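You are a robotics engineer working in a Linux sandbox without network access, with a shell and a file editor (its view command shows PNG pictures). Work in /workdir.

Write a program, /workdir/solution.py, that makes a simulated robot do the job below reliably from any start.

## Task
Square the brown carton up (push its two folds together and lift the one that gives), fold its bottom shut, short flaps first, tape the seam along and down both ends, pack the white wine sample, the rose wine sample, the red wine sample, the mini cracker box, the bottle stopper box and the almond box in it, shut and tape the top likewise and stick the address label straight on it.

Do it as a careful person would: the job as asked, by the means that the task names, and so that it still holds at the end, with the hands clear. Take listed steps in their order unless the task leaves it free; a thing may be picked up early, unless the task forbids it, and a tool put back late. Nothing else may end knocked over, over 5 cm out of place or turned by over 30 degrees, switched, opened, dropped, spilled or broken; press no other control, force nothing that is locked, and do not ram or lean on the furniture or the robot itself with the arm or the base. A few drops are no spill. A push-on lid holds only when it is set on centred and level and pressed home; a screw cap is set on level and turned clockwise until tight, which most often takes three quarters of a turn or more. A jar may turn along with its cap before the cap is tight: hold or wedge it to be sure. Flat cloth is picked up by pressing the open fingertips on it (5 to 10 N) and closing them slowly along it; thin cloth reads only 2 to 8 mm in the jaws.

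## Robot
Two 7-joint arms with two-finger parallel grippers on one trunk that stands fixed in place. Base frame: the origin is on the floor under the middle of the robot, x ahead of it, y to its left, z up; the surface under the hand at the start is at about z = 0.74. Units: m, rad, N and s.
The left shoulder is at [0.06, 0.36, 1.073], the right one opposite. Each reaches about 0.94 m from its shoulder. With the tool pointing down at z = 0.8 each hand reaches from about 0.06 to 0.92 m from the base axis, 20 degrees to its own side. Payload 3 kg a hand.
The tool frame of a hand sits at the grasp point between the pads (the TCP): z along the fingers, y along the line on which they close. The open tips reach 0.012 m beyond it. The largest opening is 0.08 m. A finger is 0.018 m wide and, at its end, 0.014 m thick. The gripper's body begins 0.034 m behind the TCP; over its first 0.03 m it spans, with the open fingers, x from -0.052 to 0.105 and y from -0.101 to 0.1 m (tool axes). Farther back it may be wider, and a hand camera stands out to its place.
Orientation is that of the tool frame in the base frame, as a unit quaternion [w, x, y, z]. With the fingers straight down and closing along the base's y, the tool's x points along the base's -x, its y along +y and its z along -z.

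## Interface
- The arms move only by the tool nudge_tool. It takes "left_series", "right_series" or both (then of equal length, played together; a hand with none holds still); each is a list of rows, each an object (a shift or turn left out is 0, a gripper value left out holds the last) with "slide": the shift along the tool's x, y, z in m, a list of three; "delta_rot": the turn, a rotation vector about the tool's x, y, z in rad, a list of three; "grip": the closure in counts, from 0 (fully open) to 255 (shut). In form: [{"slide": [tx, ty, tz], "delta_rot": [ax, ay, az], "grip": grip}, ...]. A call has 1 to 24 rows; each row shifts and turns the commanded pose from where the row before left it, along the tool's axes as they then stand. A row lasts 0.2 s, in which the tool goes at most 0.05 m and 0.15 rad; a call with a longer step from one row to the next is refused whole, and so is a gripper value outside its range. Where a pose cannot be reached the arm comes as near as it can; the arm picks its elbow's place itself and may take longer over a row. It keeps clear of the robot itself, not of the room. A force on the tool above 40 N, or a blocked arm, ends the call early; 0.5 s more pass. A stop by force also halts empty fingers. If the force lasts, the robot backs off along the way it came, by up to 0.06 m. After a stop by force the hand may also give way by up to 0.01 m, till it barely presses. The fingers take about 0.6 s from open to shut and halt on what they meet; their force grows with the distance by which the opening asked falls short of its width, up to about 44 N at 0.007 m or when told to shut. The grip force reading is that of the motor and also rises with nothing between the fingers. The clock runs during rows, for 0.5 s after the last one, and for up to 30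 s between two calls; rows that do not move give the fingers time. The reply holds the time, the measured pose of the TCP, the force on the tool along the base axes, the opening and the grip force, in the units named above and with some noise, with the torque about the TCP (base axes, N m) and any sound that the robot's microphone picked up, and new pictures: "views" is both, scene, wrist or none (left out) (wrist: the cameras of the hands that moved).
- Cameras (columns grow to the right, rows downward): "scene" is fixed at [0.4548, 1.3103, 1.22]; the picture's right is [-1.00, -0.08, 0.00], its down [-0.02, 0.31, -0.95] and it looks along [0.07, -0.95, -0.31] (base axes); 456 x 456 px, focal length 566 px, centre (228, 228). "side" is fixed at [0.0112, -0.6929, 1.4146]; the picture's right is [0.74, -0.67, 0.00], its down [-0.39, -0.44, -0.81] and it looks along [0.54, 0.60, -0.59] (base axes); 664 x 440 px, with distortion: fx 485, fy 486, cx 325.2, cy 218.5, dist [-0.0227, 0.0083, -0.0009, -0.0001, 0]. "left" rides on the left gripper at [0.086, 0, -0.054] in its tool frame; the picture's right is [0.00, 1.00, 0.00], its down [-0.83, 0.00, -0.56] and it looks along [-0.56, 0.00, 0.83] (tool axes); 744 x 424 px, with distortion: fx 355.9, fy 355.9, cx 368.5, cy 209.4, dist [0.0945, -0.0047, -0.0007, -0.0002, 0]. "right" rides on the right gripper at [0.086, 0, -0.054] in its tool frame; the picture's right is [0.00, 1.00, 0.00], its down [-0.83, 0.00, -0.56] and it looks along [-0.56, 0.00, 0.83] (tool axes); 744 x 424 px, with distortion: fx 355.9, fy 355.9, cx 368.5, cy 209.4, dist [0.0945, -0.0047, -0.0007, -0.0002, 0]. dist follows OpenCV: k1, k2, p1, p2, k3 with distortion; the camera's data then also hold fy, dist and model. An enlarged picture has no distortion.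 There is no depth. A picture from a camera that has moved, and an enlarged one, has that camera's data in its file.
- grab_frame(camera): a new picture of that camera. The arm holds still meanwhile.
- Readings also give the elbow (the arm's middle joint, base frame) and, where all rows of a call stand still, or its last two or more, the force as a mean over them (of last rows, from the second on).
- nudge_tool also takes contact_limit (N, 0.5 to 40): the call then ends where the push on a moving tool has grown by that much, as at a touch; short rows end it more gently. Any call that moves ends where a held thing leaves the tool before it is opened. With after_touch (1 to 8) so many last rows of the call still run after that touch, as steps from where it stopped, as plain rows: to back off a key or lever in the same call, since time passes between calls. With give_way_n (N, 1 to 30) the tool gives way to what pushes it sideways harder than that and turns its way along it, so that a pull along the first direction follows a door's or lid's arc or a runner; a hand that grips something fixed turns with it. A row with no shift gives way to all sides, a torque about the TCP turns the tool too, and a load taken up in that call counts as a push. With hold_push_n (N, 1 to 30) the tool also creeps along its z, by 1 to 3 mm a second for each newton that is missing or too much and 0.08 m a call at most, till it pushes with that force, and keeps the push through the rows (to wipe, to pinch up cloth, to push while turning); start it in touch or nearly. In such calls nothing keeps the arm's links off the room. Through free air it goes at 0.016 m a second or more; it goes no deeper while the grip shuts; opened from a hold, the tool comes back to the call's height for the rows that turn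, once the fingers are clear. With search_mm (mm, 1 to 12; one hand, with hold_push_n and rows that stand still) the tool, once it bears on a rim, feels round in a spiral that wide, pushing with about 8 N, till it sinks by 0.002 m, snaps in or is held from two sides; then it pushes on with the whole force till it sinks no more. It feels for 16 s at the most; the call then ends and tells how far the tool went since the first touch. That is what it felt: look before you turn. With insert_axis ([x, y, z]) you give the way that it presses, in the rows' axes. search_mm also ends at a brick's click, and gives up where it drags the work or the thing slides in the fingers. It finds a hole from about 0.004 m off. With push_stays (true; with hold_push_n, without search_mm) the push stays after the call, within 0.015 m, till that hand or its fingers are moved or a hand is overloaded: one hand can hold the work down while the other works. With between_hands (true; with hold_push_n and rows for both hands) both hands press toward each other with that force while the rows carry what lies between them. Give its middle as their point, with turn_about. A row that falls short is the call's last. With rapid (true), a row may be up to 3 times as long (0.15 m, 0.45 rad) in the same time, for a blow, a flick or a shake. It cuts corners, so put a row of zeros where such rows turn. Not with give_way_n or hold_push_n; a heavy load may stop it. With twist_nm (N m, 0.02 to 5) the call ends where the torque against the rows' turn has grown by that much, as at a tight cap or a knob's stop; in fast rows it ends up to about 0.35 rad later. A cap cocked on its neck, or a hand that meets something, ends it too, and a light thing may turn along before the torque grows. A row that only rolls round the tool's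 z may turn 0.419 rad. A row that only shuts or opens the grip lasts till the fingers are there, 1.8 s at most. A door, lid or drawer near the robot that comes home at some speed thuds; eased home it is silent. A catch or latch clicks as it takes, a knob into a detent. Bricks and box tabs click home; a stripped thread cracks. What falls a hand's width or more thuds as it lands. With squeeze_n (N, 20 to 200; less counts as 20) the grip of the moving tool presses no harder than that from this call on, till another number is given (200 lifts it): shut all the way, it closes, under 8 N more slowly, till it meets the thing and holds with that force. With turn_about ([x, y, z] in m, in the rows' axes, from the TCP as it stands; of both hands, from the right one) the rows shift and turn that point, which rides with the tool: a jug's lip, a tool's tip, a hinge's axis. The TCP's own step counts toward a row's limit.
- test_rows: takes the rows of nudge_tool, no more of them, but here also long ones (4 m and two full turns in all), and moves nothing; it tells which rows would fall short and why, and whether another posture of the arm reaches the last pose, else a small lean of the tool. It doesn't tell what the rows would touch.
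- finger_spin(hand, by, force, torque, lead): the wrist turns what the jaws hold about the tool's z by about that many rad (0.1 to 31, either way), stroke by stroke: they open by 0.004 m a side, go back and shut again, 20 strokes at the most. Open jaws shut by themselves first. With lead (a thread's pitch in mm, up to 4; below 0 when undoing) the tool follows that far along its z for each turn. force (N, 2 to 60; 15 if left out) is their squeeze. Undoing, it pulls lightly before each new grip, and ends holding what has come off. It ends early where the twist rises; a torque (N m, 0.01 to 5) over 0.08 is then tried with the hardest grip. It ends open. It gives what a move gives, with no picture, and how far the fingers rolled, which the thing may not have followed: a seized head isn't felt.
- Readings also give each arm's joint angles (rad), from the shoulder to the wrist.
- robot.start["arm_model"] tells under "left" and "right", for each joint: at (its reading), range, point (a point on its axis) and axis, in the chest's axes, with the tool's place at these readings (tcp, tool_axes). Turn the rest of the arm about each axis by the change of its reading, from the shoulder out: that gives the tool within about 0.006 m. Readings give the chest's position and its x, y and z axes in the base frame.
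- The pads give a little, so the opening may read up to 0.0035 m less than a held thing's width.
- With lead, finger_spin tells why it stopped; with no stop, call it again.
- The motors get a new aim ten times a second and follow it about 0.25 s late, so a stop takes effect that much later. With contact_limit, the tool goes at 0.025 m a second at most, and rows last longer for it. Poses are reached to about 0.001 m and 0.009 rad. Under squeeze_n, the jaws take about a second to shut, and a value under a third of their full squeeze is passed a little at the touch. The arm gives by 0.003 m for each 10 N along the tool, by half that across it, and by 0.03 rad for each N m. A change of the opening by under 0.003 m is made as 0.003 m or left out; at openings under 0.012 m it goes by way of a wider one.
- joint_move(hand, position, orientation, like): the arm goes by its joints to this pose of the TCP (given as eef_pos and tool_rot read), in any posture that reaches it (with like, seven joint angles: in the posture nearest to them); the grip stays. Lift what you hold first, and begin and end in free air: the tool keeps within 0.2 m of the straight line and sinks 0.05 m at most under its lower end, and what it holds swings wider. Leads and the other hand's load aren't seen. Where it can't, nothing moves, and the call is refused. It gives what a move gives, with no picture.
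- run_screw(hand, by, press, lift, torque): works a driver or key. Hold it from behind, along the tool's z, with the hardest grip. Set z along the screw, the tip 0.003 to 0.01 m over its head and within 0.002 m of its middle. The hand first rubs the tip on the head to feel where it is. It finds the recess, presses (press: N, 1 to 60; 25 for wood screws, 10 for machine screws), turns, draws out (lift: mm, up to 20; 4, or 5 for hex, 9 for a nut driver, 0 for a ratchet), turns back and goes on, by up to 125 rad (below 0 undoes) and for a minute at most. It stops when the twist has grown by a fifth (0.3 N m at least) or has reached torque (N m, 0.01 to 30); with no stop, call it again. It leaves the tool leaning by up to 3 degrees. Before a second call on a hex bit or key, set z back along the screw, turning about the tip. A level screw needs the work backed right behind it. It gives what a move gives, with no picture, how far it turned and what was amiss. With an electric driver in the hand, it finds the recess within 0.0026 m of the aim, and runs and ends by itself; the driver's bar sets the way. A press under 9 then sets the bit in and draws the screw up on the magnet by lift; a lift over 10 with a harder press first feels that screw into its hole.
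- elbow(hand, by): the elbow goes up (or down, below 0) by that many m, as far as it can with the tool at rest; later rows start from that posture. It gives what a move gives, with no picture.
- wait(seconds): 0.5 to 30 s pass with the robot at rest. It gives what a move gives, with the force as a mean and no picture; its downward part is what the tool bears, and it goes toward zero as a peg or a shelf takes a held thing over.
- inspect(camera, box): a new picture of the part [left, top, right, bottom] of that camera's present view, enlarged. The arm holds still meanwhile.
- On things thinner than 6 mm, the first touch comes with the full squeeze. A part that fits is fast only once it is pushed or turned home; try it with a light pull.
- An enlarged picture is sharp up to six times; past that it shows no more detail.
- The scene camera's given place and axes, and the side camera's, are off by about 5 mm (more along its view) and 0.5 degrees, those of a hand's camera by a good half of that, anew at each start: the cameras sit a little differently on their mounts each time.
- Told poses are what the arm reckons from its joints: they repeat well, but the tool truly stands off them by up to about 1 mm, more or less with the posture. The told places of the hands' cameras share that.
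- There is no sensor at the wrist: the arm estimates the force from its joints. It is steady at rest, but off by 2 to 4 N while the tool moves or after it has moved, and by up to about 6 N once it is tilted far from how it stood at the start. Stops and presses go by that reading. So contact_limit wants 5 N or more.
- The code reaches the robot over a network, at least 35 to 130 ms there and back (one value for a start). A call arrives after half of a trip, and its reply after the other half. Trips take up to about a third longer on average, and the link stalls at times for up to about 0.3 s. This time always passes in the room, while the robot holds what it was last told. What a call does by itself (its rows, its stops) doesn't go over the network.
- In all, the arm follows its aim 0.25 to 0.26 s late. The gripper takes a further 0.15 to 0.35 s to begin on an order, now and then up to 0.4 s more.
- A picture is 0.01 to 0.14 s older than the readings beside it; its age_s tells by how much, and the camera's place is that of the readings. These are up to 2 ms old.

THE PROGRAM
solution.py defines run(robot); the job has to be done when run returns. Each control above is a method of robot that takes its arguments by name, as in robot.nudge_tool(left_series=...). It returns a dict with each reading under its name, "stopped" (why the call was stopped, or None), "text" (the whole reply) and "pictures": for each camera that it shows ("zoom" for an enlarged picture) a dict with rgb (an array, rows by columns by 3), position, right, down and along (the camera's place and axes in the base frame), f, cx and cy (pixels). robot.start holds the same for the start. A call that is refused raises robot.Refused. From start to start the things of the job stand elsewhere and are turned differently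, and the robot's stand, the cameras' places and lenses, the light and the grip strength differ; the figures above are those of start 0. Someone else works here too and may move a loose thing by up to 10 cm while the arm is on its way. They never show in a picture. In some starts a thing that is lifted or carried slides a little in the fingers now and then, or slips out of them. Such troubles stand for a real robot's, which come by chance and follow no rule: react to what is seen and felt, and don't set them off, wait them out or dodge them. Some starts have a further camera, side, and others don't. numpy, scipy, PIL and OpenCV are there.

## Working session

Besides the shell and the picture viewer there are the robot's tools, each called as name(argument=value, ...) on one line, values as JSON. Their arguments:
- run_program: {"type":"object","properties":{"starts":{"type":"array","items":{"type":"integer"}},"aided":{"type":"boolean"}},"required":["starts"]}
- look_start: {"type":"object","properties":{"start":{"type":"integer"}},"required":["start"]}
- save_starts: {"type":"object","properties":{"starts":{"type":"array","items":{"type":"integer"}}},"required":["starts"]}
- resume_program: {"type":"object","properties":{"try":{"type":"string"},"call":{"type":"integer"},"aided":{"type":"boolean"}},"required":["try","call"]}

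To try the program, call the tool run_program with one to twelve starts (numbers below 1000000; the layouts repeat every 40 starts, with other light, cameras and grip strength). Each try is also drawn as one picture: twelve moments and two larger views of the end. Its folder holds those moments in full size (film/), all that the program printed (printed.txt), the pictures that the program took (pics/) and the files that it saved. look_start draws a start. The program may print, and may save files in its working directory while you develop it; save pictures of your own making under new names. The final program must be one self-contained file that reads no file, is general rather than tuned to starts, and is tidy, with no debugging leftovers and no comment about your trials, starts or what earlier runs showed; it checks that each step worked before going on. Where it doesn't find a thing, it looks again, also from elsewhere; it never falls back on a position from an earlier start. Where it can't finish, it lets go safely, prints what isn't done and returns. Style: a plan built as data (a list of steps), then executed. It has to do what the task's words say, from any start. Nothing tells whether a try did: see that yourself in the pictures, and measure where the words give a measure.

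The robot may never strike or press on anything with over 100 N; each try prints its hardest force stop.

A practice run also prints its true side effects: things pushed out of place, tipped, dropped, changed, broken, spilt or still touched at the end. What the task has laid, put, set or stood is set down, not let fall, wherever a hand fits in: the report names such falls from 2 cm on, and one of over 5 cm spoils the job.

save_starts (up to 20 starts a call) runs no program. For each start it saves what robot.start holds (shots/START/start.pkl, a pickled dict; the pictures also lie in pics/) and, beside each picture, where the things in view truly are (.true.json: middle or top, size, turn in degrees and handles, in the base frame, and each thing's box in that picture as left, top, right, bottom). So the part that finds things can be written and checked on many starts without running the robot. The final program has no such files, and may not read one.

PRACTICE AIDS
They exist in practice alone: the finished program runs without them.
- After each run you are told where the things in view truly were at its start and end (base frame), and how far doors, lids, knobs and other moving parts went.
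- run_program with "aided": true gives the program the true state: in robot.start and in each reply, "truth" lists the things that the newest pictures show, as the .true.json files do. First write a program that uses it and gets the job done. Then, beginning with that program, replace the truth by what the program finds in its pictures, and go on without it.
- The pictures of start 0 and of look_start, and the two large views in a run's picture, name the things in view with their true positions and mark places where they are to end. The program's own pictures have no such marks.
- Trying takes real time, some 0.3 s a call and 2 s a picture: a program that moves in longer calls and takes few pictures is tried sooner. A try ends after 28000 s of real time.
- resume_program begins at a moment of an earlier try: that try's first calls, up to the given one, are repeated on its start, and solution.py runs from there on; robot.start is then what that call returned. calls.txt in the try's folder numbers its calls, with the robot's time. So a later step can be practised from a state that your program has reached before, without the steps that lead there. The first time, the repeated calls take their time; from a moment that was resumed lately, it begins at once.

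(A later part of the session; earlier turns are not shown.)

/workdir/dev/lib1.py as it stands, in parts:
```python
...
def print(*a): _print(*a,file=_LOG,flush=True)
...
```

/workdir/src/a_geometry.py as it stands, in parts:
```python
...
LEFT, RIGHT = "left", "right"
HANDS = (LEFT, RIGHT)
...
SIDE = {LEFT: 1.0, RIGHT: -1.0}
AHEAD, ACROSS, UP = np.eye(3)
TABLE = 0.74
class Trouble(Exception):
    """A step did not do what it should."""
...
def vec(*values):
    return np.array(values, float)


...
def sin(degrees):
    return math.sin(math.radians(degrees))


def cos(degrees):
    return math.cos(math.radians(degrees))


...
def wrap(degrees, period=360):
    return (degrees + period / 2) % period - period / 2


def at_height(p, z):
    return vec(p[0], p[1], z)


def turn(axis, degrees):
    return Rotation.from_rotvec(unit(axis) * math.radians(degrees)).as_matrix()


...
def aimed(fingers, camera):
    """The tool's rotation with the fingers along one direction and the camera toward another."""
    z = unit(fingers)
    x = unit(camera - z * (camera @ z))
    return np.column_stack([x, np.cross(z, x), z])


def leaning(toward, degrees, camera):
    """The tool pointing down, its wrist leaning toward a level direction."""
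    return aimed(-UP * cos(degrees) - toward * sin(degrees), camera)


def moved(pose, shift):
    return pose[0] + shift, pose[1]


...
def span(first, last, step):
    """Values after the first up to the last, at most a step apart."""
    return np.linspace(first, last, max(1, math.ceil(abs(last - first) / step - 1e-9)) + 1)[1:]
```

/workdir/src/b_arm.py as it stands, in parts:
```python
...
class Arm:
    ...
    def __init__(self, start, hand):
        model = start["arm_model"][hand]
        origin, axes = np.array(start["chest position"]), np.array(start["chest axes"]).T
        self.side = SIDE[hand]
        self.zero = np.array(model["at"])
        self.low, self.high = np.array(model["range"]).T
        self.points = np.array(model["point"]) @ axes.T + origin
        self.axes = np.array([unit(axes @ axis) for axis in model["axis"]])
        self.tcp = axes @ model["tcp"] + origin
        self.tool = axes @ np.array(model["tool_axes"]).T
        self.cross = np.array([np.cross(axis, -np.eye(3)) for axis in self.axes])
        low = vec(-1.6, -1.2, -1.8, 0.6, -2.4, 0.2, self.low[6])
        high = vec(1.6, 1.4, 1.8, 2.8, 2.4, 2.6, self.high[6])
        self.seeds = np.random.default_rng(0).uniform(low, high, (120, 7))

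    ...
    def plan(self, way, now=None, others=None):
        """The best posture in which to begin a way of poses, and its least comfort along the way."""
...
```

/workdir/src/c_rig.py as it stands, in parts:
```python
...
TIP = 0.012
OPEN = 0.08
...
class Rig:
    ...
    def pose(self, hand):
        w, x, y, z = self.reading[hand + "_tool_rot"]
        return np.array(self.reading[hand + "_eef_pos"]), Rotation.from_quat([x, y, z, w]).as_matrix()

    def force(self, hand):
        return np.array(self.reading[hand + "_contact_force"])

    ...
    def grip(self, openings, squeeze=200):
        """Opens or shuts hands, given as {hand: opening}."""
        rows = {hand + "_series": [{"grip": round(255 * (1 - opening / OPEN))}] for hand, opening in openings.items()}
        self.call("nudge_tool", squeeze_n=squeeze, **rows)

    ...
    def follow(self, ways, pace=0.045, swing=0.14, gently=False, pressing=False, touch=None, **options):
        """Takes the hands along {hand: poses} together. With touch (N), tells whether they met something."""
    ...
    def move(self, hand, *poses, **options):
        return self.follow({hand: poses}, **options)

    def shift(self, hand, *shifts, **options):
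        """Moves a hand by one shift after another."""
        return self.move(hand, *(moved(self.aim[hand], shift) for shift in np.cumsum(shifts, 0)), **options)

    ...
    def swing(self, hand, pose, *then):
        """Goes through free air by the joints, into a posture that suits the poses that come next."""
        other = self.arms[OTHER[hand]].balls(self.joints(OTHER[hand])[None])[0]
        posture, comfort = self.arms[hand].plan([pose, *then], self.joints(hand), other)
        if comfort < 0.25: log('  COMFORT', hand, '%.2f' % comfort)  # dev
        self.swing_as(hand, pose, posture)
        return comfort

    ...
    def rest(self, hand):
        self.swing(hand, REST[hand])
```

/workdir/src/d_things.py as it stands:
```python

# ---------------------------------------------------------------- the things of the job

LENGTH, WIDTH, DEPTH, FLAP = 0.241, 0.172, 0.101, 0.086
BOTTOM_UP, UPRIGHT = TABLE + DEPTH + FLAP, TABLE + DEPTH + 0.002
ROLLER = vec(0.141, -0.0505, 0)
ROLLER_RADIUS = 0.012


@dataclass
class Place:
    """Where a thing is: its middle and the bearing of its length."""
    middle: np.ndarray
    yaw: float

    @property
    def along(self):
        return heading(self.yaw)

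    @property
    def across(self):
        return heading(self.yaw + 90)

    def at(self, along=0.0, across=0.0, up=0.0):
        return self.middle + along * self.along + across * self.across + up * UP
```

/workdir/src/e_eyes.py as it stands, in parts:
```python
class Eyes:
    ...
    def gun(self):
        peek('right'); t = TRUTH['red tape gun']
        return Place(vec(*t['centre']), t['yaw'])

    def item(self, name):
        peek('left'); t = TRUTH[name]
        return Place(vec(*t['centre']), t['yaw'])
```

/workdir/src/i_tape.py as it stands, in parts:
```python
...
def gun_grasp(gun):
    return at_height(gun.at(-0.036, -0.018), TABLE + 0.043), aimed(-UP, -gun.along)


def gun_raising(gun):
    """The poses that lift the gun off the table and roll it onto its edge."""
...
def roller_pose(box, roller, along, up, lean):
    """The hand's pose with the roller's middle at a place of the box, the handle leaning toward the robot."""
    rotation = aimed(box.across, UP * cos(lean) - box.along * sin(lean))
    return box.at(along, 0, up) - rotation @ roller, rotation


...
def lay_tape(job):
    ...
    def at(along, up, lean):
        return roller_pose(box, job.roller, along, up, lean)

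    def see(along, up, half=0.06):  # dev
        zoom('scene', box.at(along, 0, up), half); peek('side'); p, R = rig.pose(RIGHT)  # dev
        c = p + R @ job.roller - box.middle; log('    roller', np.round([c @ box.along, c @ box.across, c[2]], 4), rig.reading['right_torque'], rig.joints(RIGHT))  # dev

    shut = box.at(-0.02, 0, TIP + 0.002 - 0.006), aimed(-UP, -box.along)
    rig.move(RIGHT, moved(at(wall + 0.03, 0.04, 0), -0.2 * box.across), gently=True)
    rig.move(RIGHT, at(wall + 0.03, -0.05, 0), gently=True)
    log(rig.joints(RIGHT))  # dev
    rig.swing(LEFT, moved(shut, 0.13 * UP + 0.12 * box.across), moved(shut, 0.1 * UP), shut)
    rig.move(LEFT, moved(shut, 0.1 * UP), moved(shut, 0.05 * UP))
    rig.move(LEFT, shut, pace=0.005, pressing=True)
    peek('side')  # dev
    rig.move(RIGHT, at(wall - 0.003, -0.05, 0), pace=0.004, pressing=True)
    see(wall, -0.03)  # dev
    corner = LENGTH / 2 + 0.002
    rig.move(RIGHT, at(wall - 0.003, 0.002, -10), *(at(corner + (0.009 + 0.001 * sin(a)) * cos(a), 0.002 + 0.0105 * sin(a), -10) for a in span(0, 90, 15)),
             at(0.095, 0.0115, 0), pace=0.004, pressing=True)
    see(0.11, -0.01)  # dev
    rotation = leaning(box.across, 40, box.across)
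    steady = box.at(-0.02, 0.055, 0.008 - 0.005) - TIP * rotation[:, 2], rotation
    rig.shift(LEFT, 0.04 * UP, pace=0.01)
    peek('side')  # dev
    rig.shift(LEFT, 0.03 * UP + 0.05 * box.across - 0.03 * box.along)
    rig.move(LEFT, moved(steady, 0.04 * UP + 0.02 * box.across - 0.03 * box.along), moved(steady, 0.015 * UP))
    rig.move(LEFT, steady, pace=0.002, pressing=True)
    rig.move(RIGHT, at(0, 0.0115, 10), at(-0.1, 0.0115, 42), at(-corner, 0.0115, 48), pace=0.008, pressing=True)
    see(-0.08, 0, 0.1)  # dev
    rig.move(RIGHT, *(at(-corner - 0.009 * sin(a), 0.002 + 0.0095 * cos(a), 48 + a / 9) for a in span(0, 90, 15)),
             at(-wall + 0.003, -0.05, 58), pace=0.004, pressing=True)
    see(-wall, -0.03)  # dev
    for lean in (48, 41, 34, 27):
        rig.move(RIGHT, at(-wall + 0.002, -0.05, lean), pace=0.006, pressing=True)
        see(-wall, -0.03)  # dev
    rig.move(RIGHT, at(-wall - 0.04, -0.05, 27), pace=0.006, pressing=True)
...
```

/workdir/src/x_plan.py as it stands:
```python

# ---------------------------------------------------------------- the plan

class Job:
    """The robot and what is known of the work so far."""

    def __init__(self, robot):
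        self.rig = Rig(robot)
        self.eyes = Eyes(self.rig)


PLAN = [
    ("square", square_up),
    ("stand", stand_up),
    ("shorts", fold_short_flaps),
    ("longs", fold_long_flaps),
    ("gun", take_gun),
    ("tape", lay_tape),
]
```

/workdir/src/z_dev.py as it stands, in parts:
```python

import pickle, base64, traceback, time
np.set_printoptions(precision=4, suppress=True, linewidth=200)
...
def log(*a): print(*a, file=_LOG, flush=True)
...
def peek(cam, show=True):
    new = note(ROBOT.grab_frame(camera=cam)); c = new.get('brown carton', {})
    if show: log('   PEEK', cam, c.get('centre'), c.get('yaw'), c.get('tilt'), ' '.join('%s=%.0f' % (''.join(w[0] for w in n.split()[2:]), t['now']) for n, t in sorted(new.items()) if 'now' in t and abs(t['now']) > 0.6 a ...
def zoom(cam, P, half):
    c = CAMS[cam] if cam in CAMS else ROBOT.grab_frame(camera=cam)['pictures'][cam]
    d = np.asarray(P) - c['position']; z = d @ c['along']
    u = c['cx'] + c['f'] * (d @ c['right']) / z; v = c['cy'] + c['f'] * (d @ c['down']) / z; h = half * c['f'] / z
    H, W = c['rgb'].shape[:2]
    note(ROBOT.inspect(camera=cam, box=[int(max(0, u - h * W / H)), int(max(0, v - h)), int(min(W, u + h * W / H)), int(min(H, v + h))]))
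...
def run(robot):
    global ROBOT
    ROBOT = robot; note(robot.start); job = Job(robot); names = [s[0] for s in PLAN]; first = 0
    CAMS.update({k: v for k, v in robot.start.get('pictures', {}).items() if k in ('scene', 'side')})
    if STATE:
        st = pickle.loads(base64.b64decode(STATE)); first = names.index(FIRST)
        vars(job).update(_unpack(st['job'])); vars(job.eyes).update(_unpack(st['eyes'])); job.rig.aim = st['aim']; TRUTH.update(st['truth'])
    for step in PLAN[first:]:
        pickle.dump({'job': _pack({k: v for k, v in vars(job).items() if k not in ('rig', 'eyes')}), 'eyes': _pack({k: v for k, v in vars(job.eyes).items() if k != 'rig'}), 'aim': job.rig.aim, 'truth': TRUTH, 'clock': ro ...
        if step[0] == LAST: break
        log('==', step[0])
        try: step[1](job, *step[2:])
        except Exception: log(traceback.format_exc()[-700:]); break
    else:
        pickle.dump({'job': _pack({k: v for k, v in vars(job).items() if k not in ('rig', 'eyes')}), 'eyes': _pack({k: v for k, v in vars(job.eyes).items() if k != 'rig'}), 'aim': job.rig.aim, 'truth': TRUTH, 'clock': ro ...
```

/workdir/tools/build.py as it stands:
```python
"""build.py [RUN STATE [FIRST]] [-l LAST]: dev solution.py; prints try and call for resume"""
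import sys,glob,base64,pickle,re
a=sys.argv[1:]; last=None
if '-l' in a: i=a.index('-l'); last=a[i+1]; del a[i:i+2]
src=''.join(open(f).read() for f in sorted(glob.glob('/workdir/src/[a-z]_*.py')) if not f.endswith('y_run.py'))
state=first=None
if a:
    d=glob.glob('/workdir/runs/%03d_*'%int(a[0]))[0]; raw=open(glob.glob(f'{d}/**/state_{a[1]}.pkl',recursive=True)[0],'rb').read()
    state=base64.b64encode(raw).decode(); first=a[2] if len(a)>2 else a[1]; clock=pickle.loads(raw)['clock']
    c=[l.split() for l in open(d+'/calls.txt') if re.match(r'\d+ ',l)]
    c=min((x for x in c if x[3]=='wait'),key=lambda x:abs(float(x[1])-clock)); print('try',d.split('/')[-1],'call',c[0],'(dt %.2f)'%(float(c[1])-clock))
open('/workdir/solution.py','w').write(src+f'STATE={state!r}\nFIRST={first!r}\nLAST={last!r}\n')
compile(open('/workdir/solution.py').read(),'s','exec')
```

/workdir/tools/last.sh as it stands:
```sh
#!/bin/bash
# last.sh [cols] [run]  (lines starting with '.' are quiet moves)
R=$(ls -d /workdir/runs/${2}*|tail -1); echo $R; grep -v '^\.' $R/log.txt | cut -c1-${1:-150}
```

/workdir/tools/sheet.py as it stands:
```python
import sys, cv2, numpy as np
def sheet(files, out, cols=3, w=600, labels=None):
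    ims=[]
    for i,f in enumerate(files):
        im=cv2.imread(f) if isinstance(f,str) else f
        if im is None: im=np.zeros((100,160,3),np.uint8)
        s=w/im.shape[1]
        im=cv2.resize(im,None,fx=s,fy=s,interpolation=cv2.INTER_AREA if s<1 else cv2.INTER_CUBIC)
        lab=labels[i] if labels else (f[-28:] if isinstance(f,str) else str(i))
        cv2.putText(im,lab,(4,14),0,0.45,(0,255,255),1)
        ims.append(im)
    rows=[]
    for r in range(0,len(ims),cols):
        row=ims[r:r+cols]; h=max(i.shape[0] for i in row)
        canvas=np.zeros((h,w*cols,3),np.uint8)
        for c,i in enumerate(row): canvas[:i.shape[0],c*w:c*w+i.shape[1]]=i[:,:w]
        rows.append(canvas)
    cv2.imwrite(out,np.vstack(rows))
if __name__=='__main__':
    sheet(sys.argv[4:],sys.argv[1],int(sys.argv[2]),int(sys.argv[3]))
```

View /workdir/view/a.png

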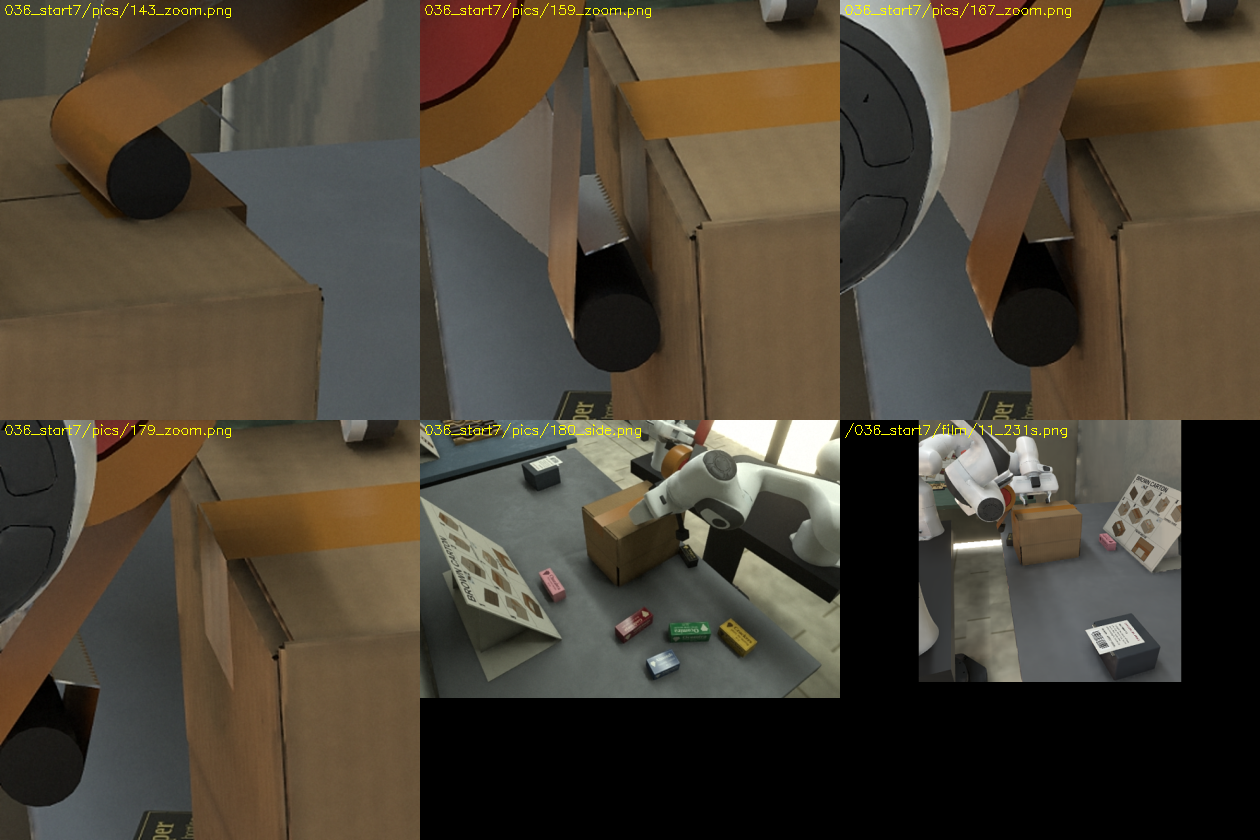

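```bash
cd /workdir
python3 - <<'E'
s=open('/workdir/src/i_tape.py').read()
a=s.index("    rig.move(RIGHT, at(0, 0.0115, 10)")
s=s[:a]+'''    rig.move(RIGHT, at(0, 0.0125, 10), at(-0.1, 0.0125, 42), at(-corner, 0.0125, 48), pace=0.008, pressing=True)
    rig.move(RIGHT, *(at(-corner - 0.009 * sin(a), 0.002 + 0.0105 * cos(a), 48 + a / 13) for a in span(0, 90, 15)),
             at(-wall + 0.003, -0.074, 55), pace=0.004, pressing=True)
    rig.move(RIGHT, at(-wall + 0.002, -0.074, 37), pace=0.006, pressing=True)
    if "snap" not in rig.reading["text"]:
        raise Trouble("the tape was not cut")
    rig.move(RIGHT, at(-wall - 0.025, -0.074, 40), pace=0.006)
    see(-wall, -0.03)  # dev
    rig.shift(LEFT, 0.02 * UP + 0.01 * box.across, 0.12 * UP + 0.15 * box.across)
    rig.move(RIGHT, at(-wall - 0.04, 0.06, 30), gently=True)
    rig.rest(LEFT)


def put_gun_back(job):
    rig = job.rig
    way = gun_raising(job.gun)[::-1]
    rig.move(RIGHT, (at_height(way[0][0], rig.aim[RIGHT][0][2]), way[0][1]), *way[:-2], gently=True)
    rig.move(RIGHT, moved(gun_grasp(job.gun), -0.004 * UP), pace=0.002, touch=6)
    rig.grip({RIGHT: 0.05})
    rig.shift(RIGHT, 0.04 * UP, 0.2 * UP)
    log(job.eyes.gun(), job.gun)  # dev

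'''
s=s.replace("at(wall + 0.03, -0.05, 0)","at(wall + 0.03, -0.055, 0)").replace("at(wall - 0.003, -0.05, 0)","at(wall - 0.003, -0.055, 0)")
s=s.replace("    see(wall, -0.03)  # dev\n","").replace("    see(0.11, -0.01)  # dev\n","").replace("    peek('side')  # dev\n","")
open('/workdir/src/i_tape.py','w').write(s)
s=open('/workdir/src/x_plan.py').read()
s=s.replace('''    ("tape", lay_tape),
''','''    ("tape", lay_tape),
    ("gunback", put_gun_back),
    ("flip", turn_over),
    *(("pack%d" % i, pack, item) for i, item in enumerate(ITEMS[:2])),
    ("spread", spread),
    *(("pack%d" % (i + 2), pack, item) for i, item in enumerate(ITEMS[2:])),
    ("shorts2", fold_short_flaps),
    ("longs2", fold_long_flaps),
    ("gun2", take_gun),
    ("tape2", lay_tape),
    ("gunback2", put_gun_back),
''')
open('/workdir/src/x_plan.py','w').write(s)
s=open('/workdir/src/d_things.py').read()
s+='''
@dataclass(frozen=True)
class Item:
    """A thing to pack, with where along the box the hand lets go of it and how far the hand leans there."""
    name: str
    size: tuple
    along: float
    lean: float


ITEMS = [
    Item("white wine sample", (0.1, 0.036, 0.036), 0.03, 20),
    Item("rose wine sample", (0.1, 0.036, 0.036), -0.03, -20),
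    Item("red wine sample", (0.1, 0.036, 0.036), 0.03, 20),
    Item("mini cracker box", (0.085, 0.042, 0.034), -0.028, -20),
    Item("bottle stopper box", (0.072, 0.032, 0.032), 0.002, 0),
    Item("almond box", (0.068, 0.042, 0.03), 0.0, 0),
]

'''
open('/workdir/src/d_things.py','w').write(s)
E
cat > src/j_pack.py <<'E'

# ---------------------------------------------------------------- turning the box over and packing it

def wall_pose(box, hand, height, roll, tilt, press):
    """An open hand with its fingertips on a long wall, rolled with the box and tilted about its tips."""
    outward = SIDE[hand] * box.across
    rotation = aimed(-outward * cos(tilt) - UP * sin(tilt), UP * cos(tilt) - outward * sin(tilt))
    rotation = turn(box.across, roll) @ rotation
    tips = at_height(box.middle, height) + outward * (WIDTH / 2 + 0.002 + 0.008 * abs(sin(tilt)) - press)
    return tips - TIP * rotation[:, 2], rotation


def turning_way(box, hand, sense):
    """The poses that lift the box, roll it over and hold it just above the table."""
    stages = [(0.842, 0, 30), (0.9, 0, 25), (0.94, 15, 20), (0.96, 30, 15)]
    stages += [(0.96, roll, np.interp(roll, [30, 150], [15, -15])) for roll in span(30, 150, 15)]
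    stages += [(0.94, 165, -22), (0.9, 180, -30), (0.84, 180, -37)]
    return [wall_pose(box, hand, height, sense * roll, tilt, 0.0035) for height, roll, tilt in stages]


def turn_over(job):
    rig = job.rig
    box = job.eyes.box(job.box)
    sense = max((1, -1), key=lambda s: min(rig.arms[hand].plan(turning_way(box, hand, s))[1] for hand in HANDS))
    ways = {hand: turning_way(box, hand, sense) for hand in HANDS}
    rig.grip({LEFT: OPEN, RIGHT: OPEN})
    for hand in HANDS:
        beside = wall_pose(box, hand, 0.842, 0, 30, -0.03)
        rig.swing(hand, moved(beside, 0.17 * UP + 0.05 * SIDE[hand] * box.across), beside, *ways[hand])
        rig.move(hand, beside)
    rig.follow({hand: ways[hand][:1] for hand in HANDS}, pace=0.004, pressing=True)
    rig.follow({hand: ways[hand][1:7] for hand in HANDS}, pace=0.02, swing=0.1, gently=True, pressing=True)
    peek('side')  # dev
    rig.follow({hand: ways[hand][7:] for hand in HANDS}, pace=0.02, swing=0.1, gently=True, pressing=True)
    peek('side')  # dev
    rig.follow({hand: [moved(ways[hand][-1], -0.015 * UP)] for hand in HANDS}, pace=0.002, pressing=True)
    peek('side')  # dev
    rig.follow({hand: [moved(rig.aim[hand], 0.015 * SIDE[hand] * box.across)] for hand in HANDS}, pace=0.004)
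    rig.follow({hand: [moved(rig.aim[hand], 0.04 * SIDE[hand] * box.across + 0.2 * UP)] for hand in HANDS})
    rig.rest(RIGHT)
    job.box = job.eyes.box(Place(at_height(box.middle, UPRIGHT), box.yaw))


def inside_pose(box, along, z, lean=0):
    """The left hand in the open box, which it fills from side to side."""
    return at_height(box.at(along, -0.0265), z), leaning(-box.along, lean, box.across)


def pack(job, item):
    rig = job.rig
    place = job.eyes.item(item.name)
    box = job.box
    length, width, height = item.size
    over = inside_pose(box, 0, 1.0)
    grasps = [(at_height(place.middle, TABLE + height - 0.001), aimed(-UP, way * place.along)) for way in (1, -1)]
    grasp = max(grasps, key=lambda g: rig.arms[LEFT].plan([moved(g, 0.15 * UP), g, (at_height(g[0], 1.0), g[1]), over])[1])
    rig.grip({LEFT: width + 0.016})
    rig.swing(LEFT, moved(grasp, 0.2 * UP), grasp, (at_height(grasp[0], 1.0), grasp[1]), over)
    rig.move(LEFT, moved(grasp, 0.03 * UP))
    rig.move(LEFT, grasp, pace=0.01)
    rig.grip({LEFT: 0}, squeeze=20)
    rig.move(LEFT, (at_height(grasp[0], 1.0), grasp[1]), over, gently=True)
    rig.move(LEFT, inside_pose(box, 0, 0.9), inside_pose(box, item.along * 0.6, 0.845, item.lean * 0.5), gently=True, pace=0.02)
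    if not item.name.startswith("almond"):
        rig.move(LEFT, inside_pose(box, item.along, 0.815, item.lean), pace=0.01)
    rig.move(LEFT, inside_pose(box, item.along, 0.77, item.lean), pace=0.002, touch=6)
    rig.grip({LEFT: width + 0.012})
    rig.shift(LEFT, 0.025 * UP, pace=0.01)
    rig.move(LEFT, inside_pose(box, item.along * 0.6, 0.85, item.lean * 0.5), inside_pose(box, 0, 0.9), over, pace=0.025)
    peek('left')  # dev
    for i in ITEMS[:ITEMS.index(item) + 1]:  # dev
        t = TRUTH[i.name]; c = vec(*t['centre']) - box.middle; log('    ', i.name, np.round([c @ box.along, c @ box.across, t['centre'][2]], 3), wrap(t['yaw'] - box.yaw - 90, 180), t['tilt'])  # dev
    job.box = job.eyes.box(box)


def spread(job):
    rig, box = job.rig, job.box
    rig.grip({LEFT: 0})
    rig.move(LEFT, inside_pose(box, 0, 1.0), inside_pose(box, 0, 0.81), pace=0.025)
    rig.move(LEFT, inside_pose(box, 0, 0.775), pace=0.002, touch=6)
    for opening in (0.04, 0.06, OPEN):
        rig.grip({LEFT: opening})
    peek('left')  # dev
    log([(i.name, TRUTH[i.name]['centre'], TRUTH[i.name]['yaw']) for i in ITEMS[:2]])  # dev
    rig.move(LEFT, inside_pose(box, 0.014, 0.778, 3), inside_pose(box, -0.014, 0.778, -3), inside_pose(box, 0, 0.778), pace=0.003)
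    rig.move(LEFT, inside_pose(box, 0, 1.0), pace=0.025)
    peek('left')  # dev
    log([(i.name, TRUTH[i.name]['centre'], TRUTH[i.name]['yaw']) for i in ITEMS[:2]])  # dev
    job.box = job.eyes.box(box)

E
python3 tools/build.py 36 tape -l pack0
```

```text
try 036_start7 call 101 (dt 0.00)
```

resume_program(try="036_start7", call=101, aided=true)

```text
start 7: the program ran to its end; ended at 224 s after 18 calls; force stops 0; side effects: parcel front bottom is still touched; parcel gun is still touched; picture: runs/037_start7/film.png
truly, at the start (base frame, m): brown carton middle [0.593, 0.024, 0.742], turned -100.0 degrees; white wine sample middle [0.623, 0.329, 0.758], turned -35.0 degrees; brown carton inside top [0.549, 0.032, 0.828], turned -100.0 degrees; rose wine sample middle [0.821, -0.024, 0.758], turned 86.0 degrees; red wine sample middle [0.719, 0.226, 0.758], turned 1.0 degrees; mini cracker box middle [0.539, 0.413, 0.757], turned 88.0 degrees; bottle stopper box middle [0.423, 0.128, 0.756], turned 70.0 degrees; almond box middle [0.734, 0.352, 0.755], turned 167.0 degrees; address label middle [0.539, -0.576, 0.815], turned -90.0 degrees; brown carton back wall middle [0.563, -0.143, 0.752], turned to 178.0 degrees (shut 90.0, open 0.0); brown carton right wall middle [0.557, -0.178, 0.745], turned to 2.0 degrees (shut 90.0, open 0.0); brown carton back bottom flap middle [0.471, -0.126, 0.752], turned to 0.0 degrees (shut 90.0, open 0.0); brown carton right bottom flap middle [0.468, -0.161, 0.745], turned to -0.0 degrees (shut 90.0, open 0.0); brown carton back top flap middle [0.655, -0.16, 0.752], turned to 0.0 degrees (shut 90.0, open 0.0); brown carton right top flap middle [0.645, -0.193, 0.745], turned to -0.0 degrees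 (shut 90.0, open 0.0); brown carton left bottom flap middle [0.511, 0.075, 0.749], turned to 0.0 degrees (shut 90.0, open 0.0)
truly, at the end (base frame, m): brown carton middle [0.551, 0.092, 0.876], turned -179.0 degrees; white wine sample middle [0.623, 0.329, 0.758], turned -35.0 degrees; brown carton inside top [0.553, 0.005, 0.921], turned -179.0 degrees; rose wine sample middle [0.821, -0.024, 0.758], turned 86.0 degrees; red wine sample middle [0.719, 0.226, 0.758], turned 1.0 degrees; mini cracker box middle [0.539, 0.413, 0.757], turned 88.0 degrees; bottle stopper box middle [0.423, 0.13, 0.756], turned 71.0 degrees; almond box middle [0.734, 0.352, 0.755], turned 167.0 degrees; address label middle [0.539, -0.576, 0.815], turned -90.0 degrees; brown carton front bottom flap middle [0.552, 0.049, 0.927], turned to 90.3 degrees (shut 90.0, open 0.0); red tape gun middle [0.363, 0.006, 0.996], turned 0.0 degrees; brown carton right bottom flap middle [0.474, 0.004, 0.923], turned to 90.0 degrees (shut 90.0, open 0.0); brown carton back bottom flap middle [0.553, -0.038, 0.927], turned to 90.3 degrees (shut 90.0, open 0.0); brown carton left bottom flap middle [0.631, 0.007, 0.923], turned to 90.0 degrees (shut 90.0, open 0.0); brown carton right wall middle [0.431, 0.003, 0.876], turned to 89.7 degrees (shut 90.0, open 0.0); brown carton front top flap middle [0.551, 0.091, 0.783], turned to 0.9 degrees (shut 90.0, open 0.0)
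truly, parts that move: brown carton back wall turns from 90 (shut) to 0 (open) degrees: 178 at the start, 90.3 to 178 on the way, 90.3 at the end; brown carton right wall turns from 90 (shut) to 0 (open) degrees: 2 at the start, 2 to 89.7 on the way, 89.7 at the end; brown carton back bottom flap turns from 90 (shut) to 0 (open) degrees: 0 at the start, 0 to 90.3 on the way, 90.3 at the end; brown carton right bottom flap turns from 90 (shut) to 0 (open) degrees: -0 at the start, -0 to 90 on the way, 90 at the end; brown carton back top flap turns from 90 (shut) to 0 (open) degrees: 0 at the start, 0 to 1 on the way, 1 at the end; brown carton right top flap turns from 90 (shut) to 0 (open) degrees: -0 at the start, -0 to -0 on the way, -0 at the end; brown carton left bottom flap turns from 90 (shut) to 0 (open) degrees: 0 at the start, 0 to 90 on the way, 90 at the end; brown carton front bottom flap turns from 90 (shut) to 0 (open) degrees: 51.1 at the start, 51.1 to 90.3 on the way, 90.3 at the end
```

```bash
cd /workdir; tools/last.sh 170 | sed -n '/gunback/,$p'; tools/last.sh 130 | grep -B3 -A3 snap
```

```text
(no output)
```

```bash
cd /workdir; cat runs/037_start7/log.txt | grep -v '^.[0-9.]* l' | tail -14 | cut -c1-150; grep ' l ' runs/037_start7/log.txt | tail -3 | cut -c1-120;  python3 tools/sheet.py view/a.png 2 600 $(ls runs/037_start7/film/* | tail -2)
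```

```text
 201.6 r [ 0.67  -0.014  1.118] e [ 0 -1  2] 0.01 F [0 2 7] w0.022  
 209.2 r [ 0.482 -0.01   1.117] e [ 0 -1  6] 0.03 F [ 3  1 16] w0.022   heard: rip, rip, rip, rip
 214.2 r [ 0.31  -0.007  1.082] e [-1 -1  0] 0.02 F [-3  0  3] w0.022   heard: rip, rip
 219.6 r [ 0.285 -0.007  1.011] e [ 0 -2  0] 0.02 F [-2 -2 -2] w0.022   heard: rip
.221.8 r [ 0.285 -0.007  0.982] e [ 0 -2  0] 0.02 F [-2  0 -2] w0.022  
 224.3 r [ 0.328 -0.007  1.015] e [-2 -1  1] 0.02 F [-10   0   0] w0.022  
Traceback (most recent call last):
  File "solution.py", line 833, in run
    try: step[1](job, *step[2:])
         ~~~~~~~^^^^^^^^^^^^^^^^
  File "solution.py", line 647, in lay_tape
    raise Trouble("the tape was not cut")
<run_path>.Trouble: the tape was not cut

 219.6 l [0.525 0.067 0.944] e [1 0 4] 0.01 F [ 0 -1 10] w0.080   heard: rip
 221.8 l [0.525 0.067 0.944] e [1 0 4] 0.01 F [ 0 -1  9] w0.080  
 224.3 l [0.527 0.067 0.944] e [2 1 4] 0.01 F [3 0 8] w0.080  
```

View /workdir/view/a.png

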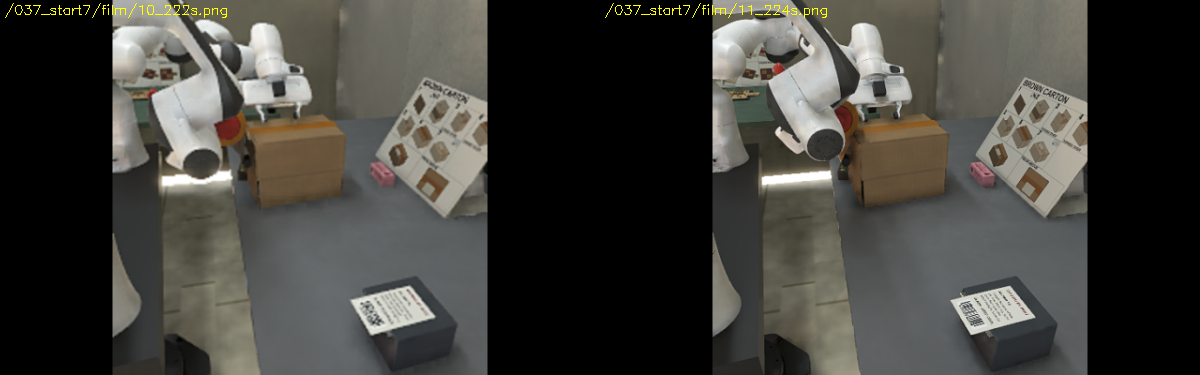

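```bash
cd /workdir
python3 - <<'E'
s=open('/workdir/src/i_tape.py').read()
s=s.replace("at(0, 0.0125, 10), at(-0.1, 0.0125, 42), at(-corner, 0.0125, 48), pace=0.008,","*(at(s, 0.0115, np.interp(s, [-corner, 0.03, 0.095], [48, 8, 0])) for s in span(0.095, -corner, 0.01)), pace=0.02,")
s=s.replace("-0.074","-0.065").replace("rig.move(RIGHT, at(-wall + 0.002, -0.065, 37), pace=0.006","rig.move(RIGHT, *(at(-wall + 0.002, -0.065, lean) for lean in span(55, 37, 2)), pace=0.008")
open('/workdir/src/i_tape.py','w').write(s)
E
python3 tools/build.py 36 tape -l pack0
```

```text
try 036_start7 call 101 (dt 0.00)
```

resume_program(try="036_start7", call=101, aided=true)

```text
start 7: the program ran to its end; ended at 218 s after 17 calls; force stops 0; side effects: parcel front bottom is still touched; parcel gun is still touched; picture: runs/038_start7/film.png
truly, at the start (base frame, m): brown carton middle [0.593, 0.024, 0.742], turned -100.0 degrees; white wine sample middle [0.623, 0.329, 0.758], turned -35.0 degrees; brown carton inside top [0.549, 0.032, 0.828], turned -100.0 degrees; rose wine sample middle [0.821, -0.024, 0.758], turned 86.0 degrees; red wine sample middle [0.719, 0.226, 0.758], turned 1.0 degrees; mini cracker box middle [0.539, 0.413, 0.757], turned 88.0 degrees; bottle stopper box middle [0.423, 0.128, 0.756], turned 70.0 degrees; almond box middle [0.734, 0.352, 0.755], turned 167.0 degrees; address label middle [0.539, -0.576, 0.815], turned -90.0 degrees; brown carton back wall middle [0.563, -0.143, 0.752], turned to 178.0 degrees (shut 90.0, open 0.0); brown carton right wall middle [0.557, -0.178, 0.745], turned to 2.0 degrees (shut 90.0, open 0.0); brown carton back bottom flap middle [0.471, -0.126, 0.752], turned to 0.0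 degrees (shut 90.0, open 0.0); brown carton right bottom flap middle [0.468, -0.161, 0.745], turned to -0.0 degrees (shut 90.0, open 0.0); brown carton back top flap middle [0.655, -0.16, 0.752], turned to 0.0 degrees (shut 90.0, open 0.0); brown carton right top flap middle [0.645, -0.193, 0.745], turned to -0.0 degrees (shut 90.0, open 0.0); brown carton left bottom flap middle [0.511, 0.075, 0.749], turned to 0.0 degrees (shut 90.0, open 0.0)
truly, at the end (base frame, m): brown carton middle [0.548, 0.091, 0.876], turned 179.0 degrees; white wine sample middle [0.623, 0.329, 0.758], turned -35.0 degrees; brown carton inside top [0.547, 0.004, 0.921], turned 179.0 degrees; rose wine sample middle [0.821, -0.024, 0.758], turned 86.0 degrees; red wine sample middle [0.719, 0.226, 0.758], turned 1.0 degrees; mini cracker box middle [0.539, 0.413, 0.757], turned 88.0 degrees; bottle stopper box middle [0.423, 0.13, 0.756], turned 71.0 degrees; almond box middle [0.734, 0.352, 0.755], turned 167.0 degrees; address label middle [0.539, -0.576, 0.815], turned -90.0 degrees; brown carton front bottom flap middle [0.547, 0.048, 0.927], turned to 90.3 degrees (shut 90.0, open 0.0); red tape gun middle [0.362, 0.009, 1.006], turned -1.0 degrees; brown carton right bottom flap middle [0.468, 0.005, 0.923], turned to 90.0 degrees (shut 90.0, open 0.0); brown carton back bottom flap middle [0.545, -0.039, 0.927], turned to 90.3 degrees (shut 90.0, open 0.0); brown carton left bottom flap middle [0.625, 0.004, 0.923], turned to 90.0 degrees (shut 90.0, open 0.0); brown carton right wall middle [0.424, 0.005, 0.876], turned to 89.7 degrees (shut 90.0, open 0.0); brown carton front top flap middle [0.548, 0.09, 0.783], turned to 1.5 degrees (shut 90.0, open 0.0)
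truly, parts that move: brown carton back wall turns from 90 (shut) to 0 (open) degrees: 178 at the start, 90.3 to 178 on the way, 90.3 at the end; brown carton right wall turns from 90 (shut) to 0 (open) degrees: 2 at the start, 2 to 89.7 on the way, 89.7 at the end; brown carton back bottom flap turns from 90 (shut) to 0 (open) degrees: 0 at the start, 0 to 90.3 on the way, 90.3 at the end; brown carton right bottom flap turns from 90 (shut) to 0 (open) degrees: -0 at the start, -0 to 90 on the way, 90 at the end; brown carton back top flap turns from 90 (shut) to 0 (open) degrees: 0 at the start, 0 to 0 on the way, 0 at the end; brown carton right top flap turns from 90 (shut) to 0 (open) degrees: -0 at the start, -0 to -0 on the way, -0 at the end; brown carton left bottom flap turns from 90 (shut) to 0 (open) degrees: 0 at the start, 0 to 90 on the way, 90 at the end; brown carton front bottom flap turns from 90 (shut) to 0 (open) degrees: 51.1 at the start, 51.1 to 90.3 on the way, 90.3 at the end
```

```bash
cd /workdir; tools/last.sh 150 | tail -n +13 | grep -v '^ 2[01][0-9.]* l'
```

```text
 208.6 r [ 0.31  -0.005  1.082] e [-1  1  1] 0.00 F [ 0 -1  1] w0.022   heard: rip, rip, rip, rip
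 214.0 r [ 0.285 -0.004  1.011] e [-1  1  1] 0.02 F [-5  0 -2] w0.022   heard: rip, rip
 218.0 r [ 0.327 -0.004  1.025] e [-3  2  2] 0.02 F [-11   0   1] w0.022  
Traceback (most recent call last):
  File "solution.py", line 833, in run
    try: step[1](job, *step[2:])
         ~~~~~~~^^^^^^^^^^^^^^^^
  File "solution.py", line 647, in lay_tape
    raise Trouble("the tape was not cut")
<run_path>.Trouble: the tape was not cut
```

```bash
cd /workdir; python3 - <<'E'
s=open('tools/build.py').read()
s=s.replace("src=''.join","exp=''\nif '-x' in a: i=a.index('-x'); exp=open(a[i+1]).read(); del a[i:i+2]\nsrc=''.join").replace("write(src+f'","write(src+exp+f'EXP={bool(exp)}\\n")
open('tools/build.py','w').write(s)
s=open('src/z_dev.py').read()
s=s.replace("    for step in PLAN[first:]:\n","""    if EXP:
        job.rig.aim = {h: job.rig.pose(h) for h in HANDS}
        try: exp(job)
        except Exception: log(traceback.format_exc()[-500:])
        return
    for step in PLAN[first:]:
""").replace("log(traceback.format_exc()[-700:]); break","log(traceback.format_exc()[-400:] if not isinstance(sys.exc_info()[1], Trouble) else 'TROUBLE %s @%s' % (sys.exc_info()[1], [f.name + ':%d' % f.lineno for f in traceback.extract_tb(sys.exc_info()[2])][1:])); break").replace("import pickle,","import sys, pickle,")
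open('src/z_dev.py','w').write(s)
E
tail -5 runs/038_start7/calls.txt
cat > dev/x1.py <<'E'
def exp(job):
    rig, box = job.rig, job.box
    wall = LENGTH / 2 + 0.002 + ROLLER_RADIUS
    at = lambda a,u,l: roller_pose(box, job.roller, a,u,l)
    for lean in (55,48,44,41,38):
        rig.move(RIGHT, at(-wall + 0.002, -0.065, lean), pace=0.006, pressing=True)
        zoom('scene', box.at(-wall, 0, -0.035), 0.055); p, R = rig.pose(RIGHT)
        c = p + R @ job.roller - box.middle; log('    roller', lean, np.round([c @ box.along, c @ box.across, c[2]], 4), rig.force(RIGHT), rig.reading['right_torque'])
E
python3 tools/build.py 38 tape -x dev/x1.py
```

```text
114 203.6 s nudge_tool
115 208.6 s nudge_tool
116 214.0 s nudge_tool
117 215.6 s nudge_tool
118 218.0 s nudge_tool
try 038_start7 call 102 (dt 0.00)
```

resume_program(try="038_start7", call=117, aided=true)

```text
start 7: the program ran to its end; ended at 222 s after 15 calls; force stops 0; side effects: parcel front bottom is still touched; parcel gun is still touched; picture: runs/039_start7/film.png
truly, at the start (base frame, m): brown carton middle [0.593, 0.024, 0.742], turned -100.0 degrees; white wine sample middle [0.623, 0.329, 0.758], turned -35.0 degrees; brown carton inside top [0.549, 0.032, 0.828], turned -100.0 degrees; rose wine sample middle [0.821, -0.024, 0.758], turned 86.0 degrees; red wine sample middle [0.719, 0.226, 0.758], turned 1.0 degrees; mini cracker box middle [0.539, 0.413, 0.757], turned 88.0 degrees; bottle stopper box middle [0.423, 0.128, 0.756], turned 70.0 degrees; almond box middle [0.734, 0.352, 0.755], turned 167.0 degrees; address label middle [0.539, -0.576, 0.815], turned -90.0 degrees; brown carton back wall middle [0.563, -0.143, 0.752], turned to 178.0 degrees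 (shut 90.0, open 0.0); brown carton right wall middle [0.557, -0.178, 0.745], turned to 2.0 degrees (shut 90.0, open 0.0); brown carton back bottom flap middle [0.471, -0.126, 0.752], turned to 0.0 degrees (shut 90.0, open 0.0); brown carton right bottom flap middle [0.468, -0.161, 0.745], turned to -0.0 degrees (shut 90.0, open 0.0); brown carton back top flap middle [0.655, -0.16, 0.752], turned to 0.0 degrees (shut 90.0, open 0.0); brown carton right top flap middle [0.645, -0.193, 0.745], turned to -0.0 degrees (shut 90.0, open 0.0); brown carton left bottom flap middle [0.511, 0.075, 0.749], turned to 0.0 degrees (shut 90.0, open 0.0)
truly, at the end (base frame, m): brown carton middle [0.548, 0.091, 0.876], turned 179.0 degrees; white wine sample middle [0.623, 0.329, 0.758], turned -35.0 degrees; brown carton inside top [0.547, 0.004, 0.921], turned 179.0 degrees; rose wine sample middle [0.821, -0.024, 0.758], turned 86.0 degrees; red wine sample middle [0.719, 0.226, 0.758], turned 1.0 degrees; mini cracker box middle [0.539, 0.413, 0.757], turned 88.0 degrees; bottle stopper box middle [0.423, 0.13, 0.756], turned 71.0 degrees; almond box middle [0.734, 0.352, 0.755], turned 167.0 degrees; address label middle [0.539, -0.576, 0.815], turned -90.0 degrees; brown carton front bottom flap middle [0.547, 0.048, 0.927], turned to 90.3 degrees (shut 90.0, open 0.0); red tape gun middle [0.361, 0.008, 1.005], turned -1.0 degrees; brown carton right bottom flap middle [0.468, 0.005, 0.923], turned to 90.0 degrees (shut 90.0, open 0.0); brown carton back bottom flap middle [0.546, -0.039, 0.927], turned to 90.2 degrees (shut 90.0, open 0.0); brown carton left bottom flap middle [0.625, 0.004, 0.923], turned to 90.0 degrees (shut 90.0, open 0.0); brown carton right wall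 middle [0.425, 0.005, 0.876], turned to 89.7 degrees (shut 90.0, open 0.0); brown carton front top flap middle [0.548, 0.09, 0.783], turned to 1.6 degrees (shut 90.0, open 0.0)
truly, parts that move: brown carton back wall turns from 90 (shut) to 0 (open) degrees: 178 at the start, 90.3 to 178 on the way, 90.3 at the end; brown carton right wall turns from 90 (shut) to 0 (open) degrees: 2 at the start, 2 to 89.7 on the way, 89.7 at the end; brown carton back bottom flap turns from 90 (shut) to 0 (open) degrees: 0 at the start, 0 to 90.3 on the way, 90.2 at the end; brown carton right bottom flap turns from 90 (shut) to 0 (open) degrees: -0 at the start, -0 to 90 on the way, 90 at the end; brown carton back top flap turns from 90 (shut) to 0 (open) degrees: 0 at the start, 0 to 0 on the way, 0 at the end; brown carton right top flap turns from 90 (shut) to 0 (open) degrees: -0 at the start, -0 to -0 on the way, -0 at the end; brown carton left bottom flap turns from 90 (shut) to 0 (open) degrees: 0 at the start, 0 to 90 on the way, 90 at the end; brown carton front bottom flap turns from 90 (shut) to 0 (open) degrees: 51.1 at the start, 51.1 to 90.3 on the way, 90.3 at the end
```

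```bash
cd /workdir; tools/last.sh 150 | grep -v '^ 2[0-9.]* l'; R=$(ls -d runs/*|tail -1); python3 tools/sheet.py view/a.png 3 420 $(ls $R/pics/*_zoom.png | tail -5) runs/036_start7/pics/163_zoom.png
```

```text
/workdir/runs/039_start7
    roller 55 [-0.1333  0.0004 -0.0658] [-4.1  0.5 -0.7] [-0.23, 0.69, -0.4]
    roller 48 [-0.1324 -0.0009 -0.0645] [-3.6  1.2 -4.4] [0.05, 0.78, -0.5]
    roller 44 [-0.1324 -0.0005 -0.0643] [-3.5  0.  -3.7] [0.04, 0.66, -0.58]
 220.5 r [ 0.318 -0.006  1.018] e [-1  1  1] 0.01 F [-7 -1 -1] w0.022  
    roller 41 [-0.1332 -0.0001 -0.0634] [-7.4 -1.  -1.4] [-0.12, 0.35, -0.72]
 221.6 r [ 0.325 -0.005  1.023] e [-3  2  2] 0.00 F [-11  -1   2] w0.022  
    roller 38 [-0.1348  0.0016 -0.0632] [-11.1  -1.3   2. ] [-0.07, 0.69, -0.49]
```

View /workdir/view/a.png

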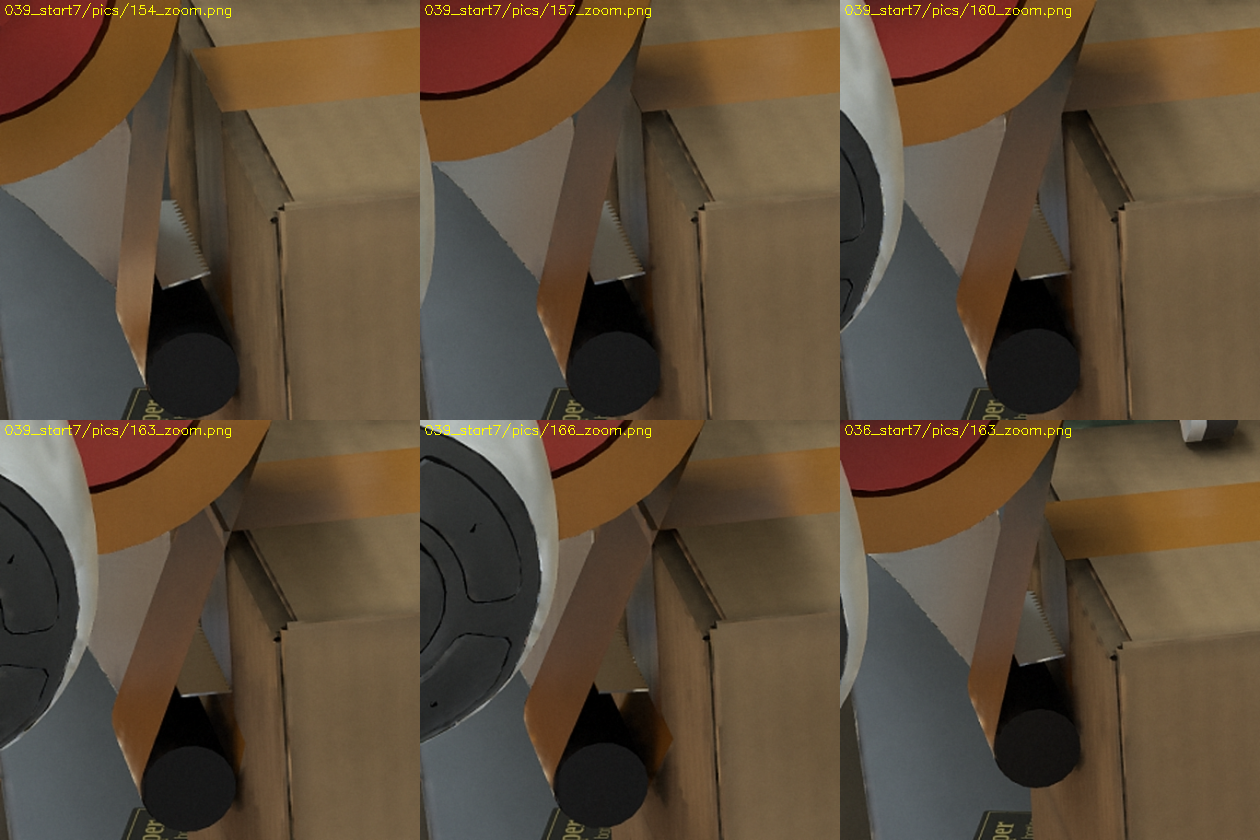

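```bash
cd /workdir; cat runs/036_start7/pics/179_zoom.json | cut -c1-400; python3 - <<'E'
import json,cv2,numpy as np
c=json.load(open('runs/036_start7/pics/179_zoom.json')); im=cv2.imread('runs/036_start7/pics/179_zoom.png'); print(im.shape)
c={k:np.array(v) if isinstance(v,list) else v for k,v in c.items()}
def pr(P):
    d=P-c['position']; z=d@c['along']; return (int(c['cx']+c['f']*(d@c['right'])/z),int(c['cy']+c['f']*(d@c['down'])/z))
for y in (-0.083,-0.019):
  for k in range(8):
    p=pr(np.array([0.4215,y,0.929-0.01*k])); cv2.circle(im,p,2,(0,255,0),-1); cv2.putText(im,str(k),(p[0]+4,p[1]),0,0.4,(255,255,255))
cv2.imwrite('view/a.png',im)
E
```

```text
{"position": [0.2505, -0.9751, 1.2922], "right": [0.9556, -0.2947, 0.0], "down": [-0.1401, -0.4542, -0.8798], "along": [0.2593, 0.8408, -0.4753], "f": 4018.9, "cx": 760.0, "cy": 692.4, "age_s": 0.025}
(456, 456, 3)
```

View /workdir/view/a.png

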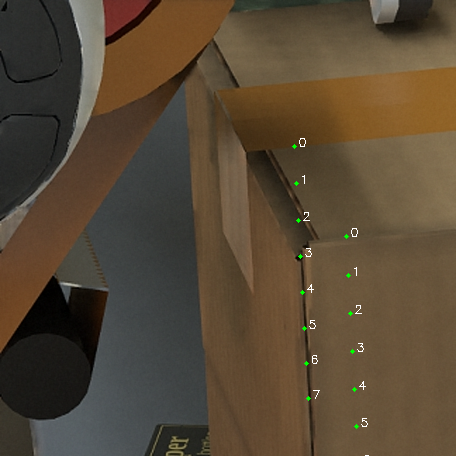

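```bash
cd /workdir
sed -i 's/-0.065/-0.057/g' src/i_tape.py; python3 tools/build.py 36 tape -l pack0
```

```text
try 036_start7 call 101 (dt 0.00)
```

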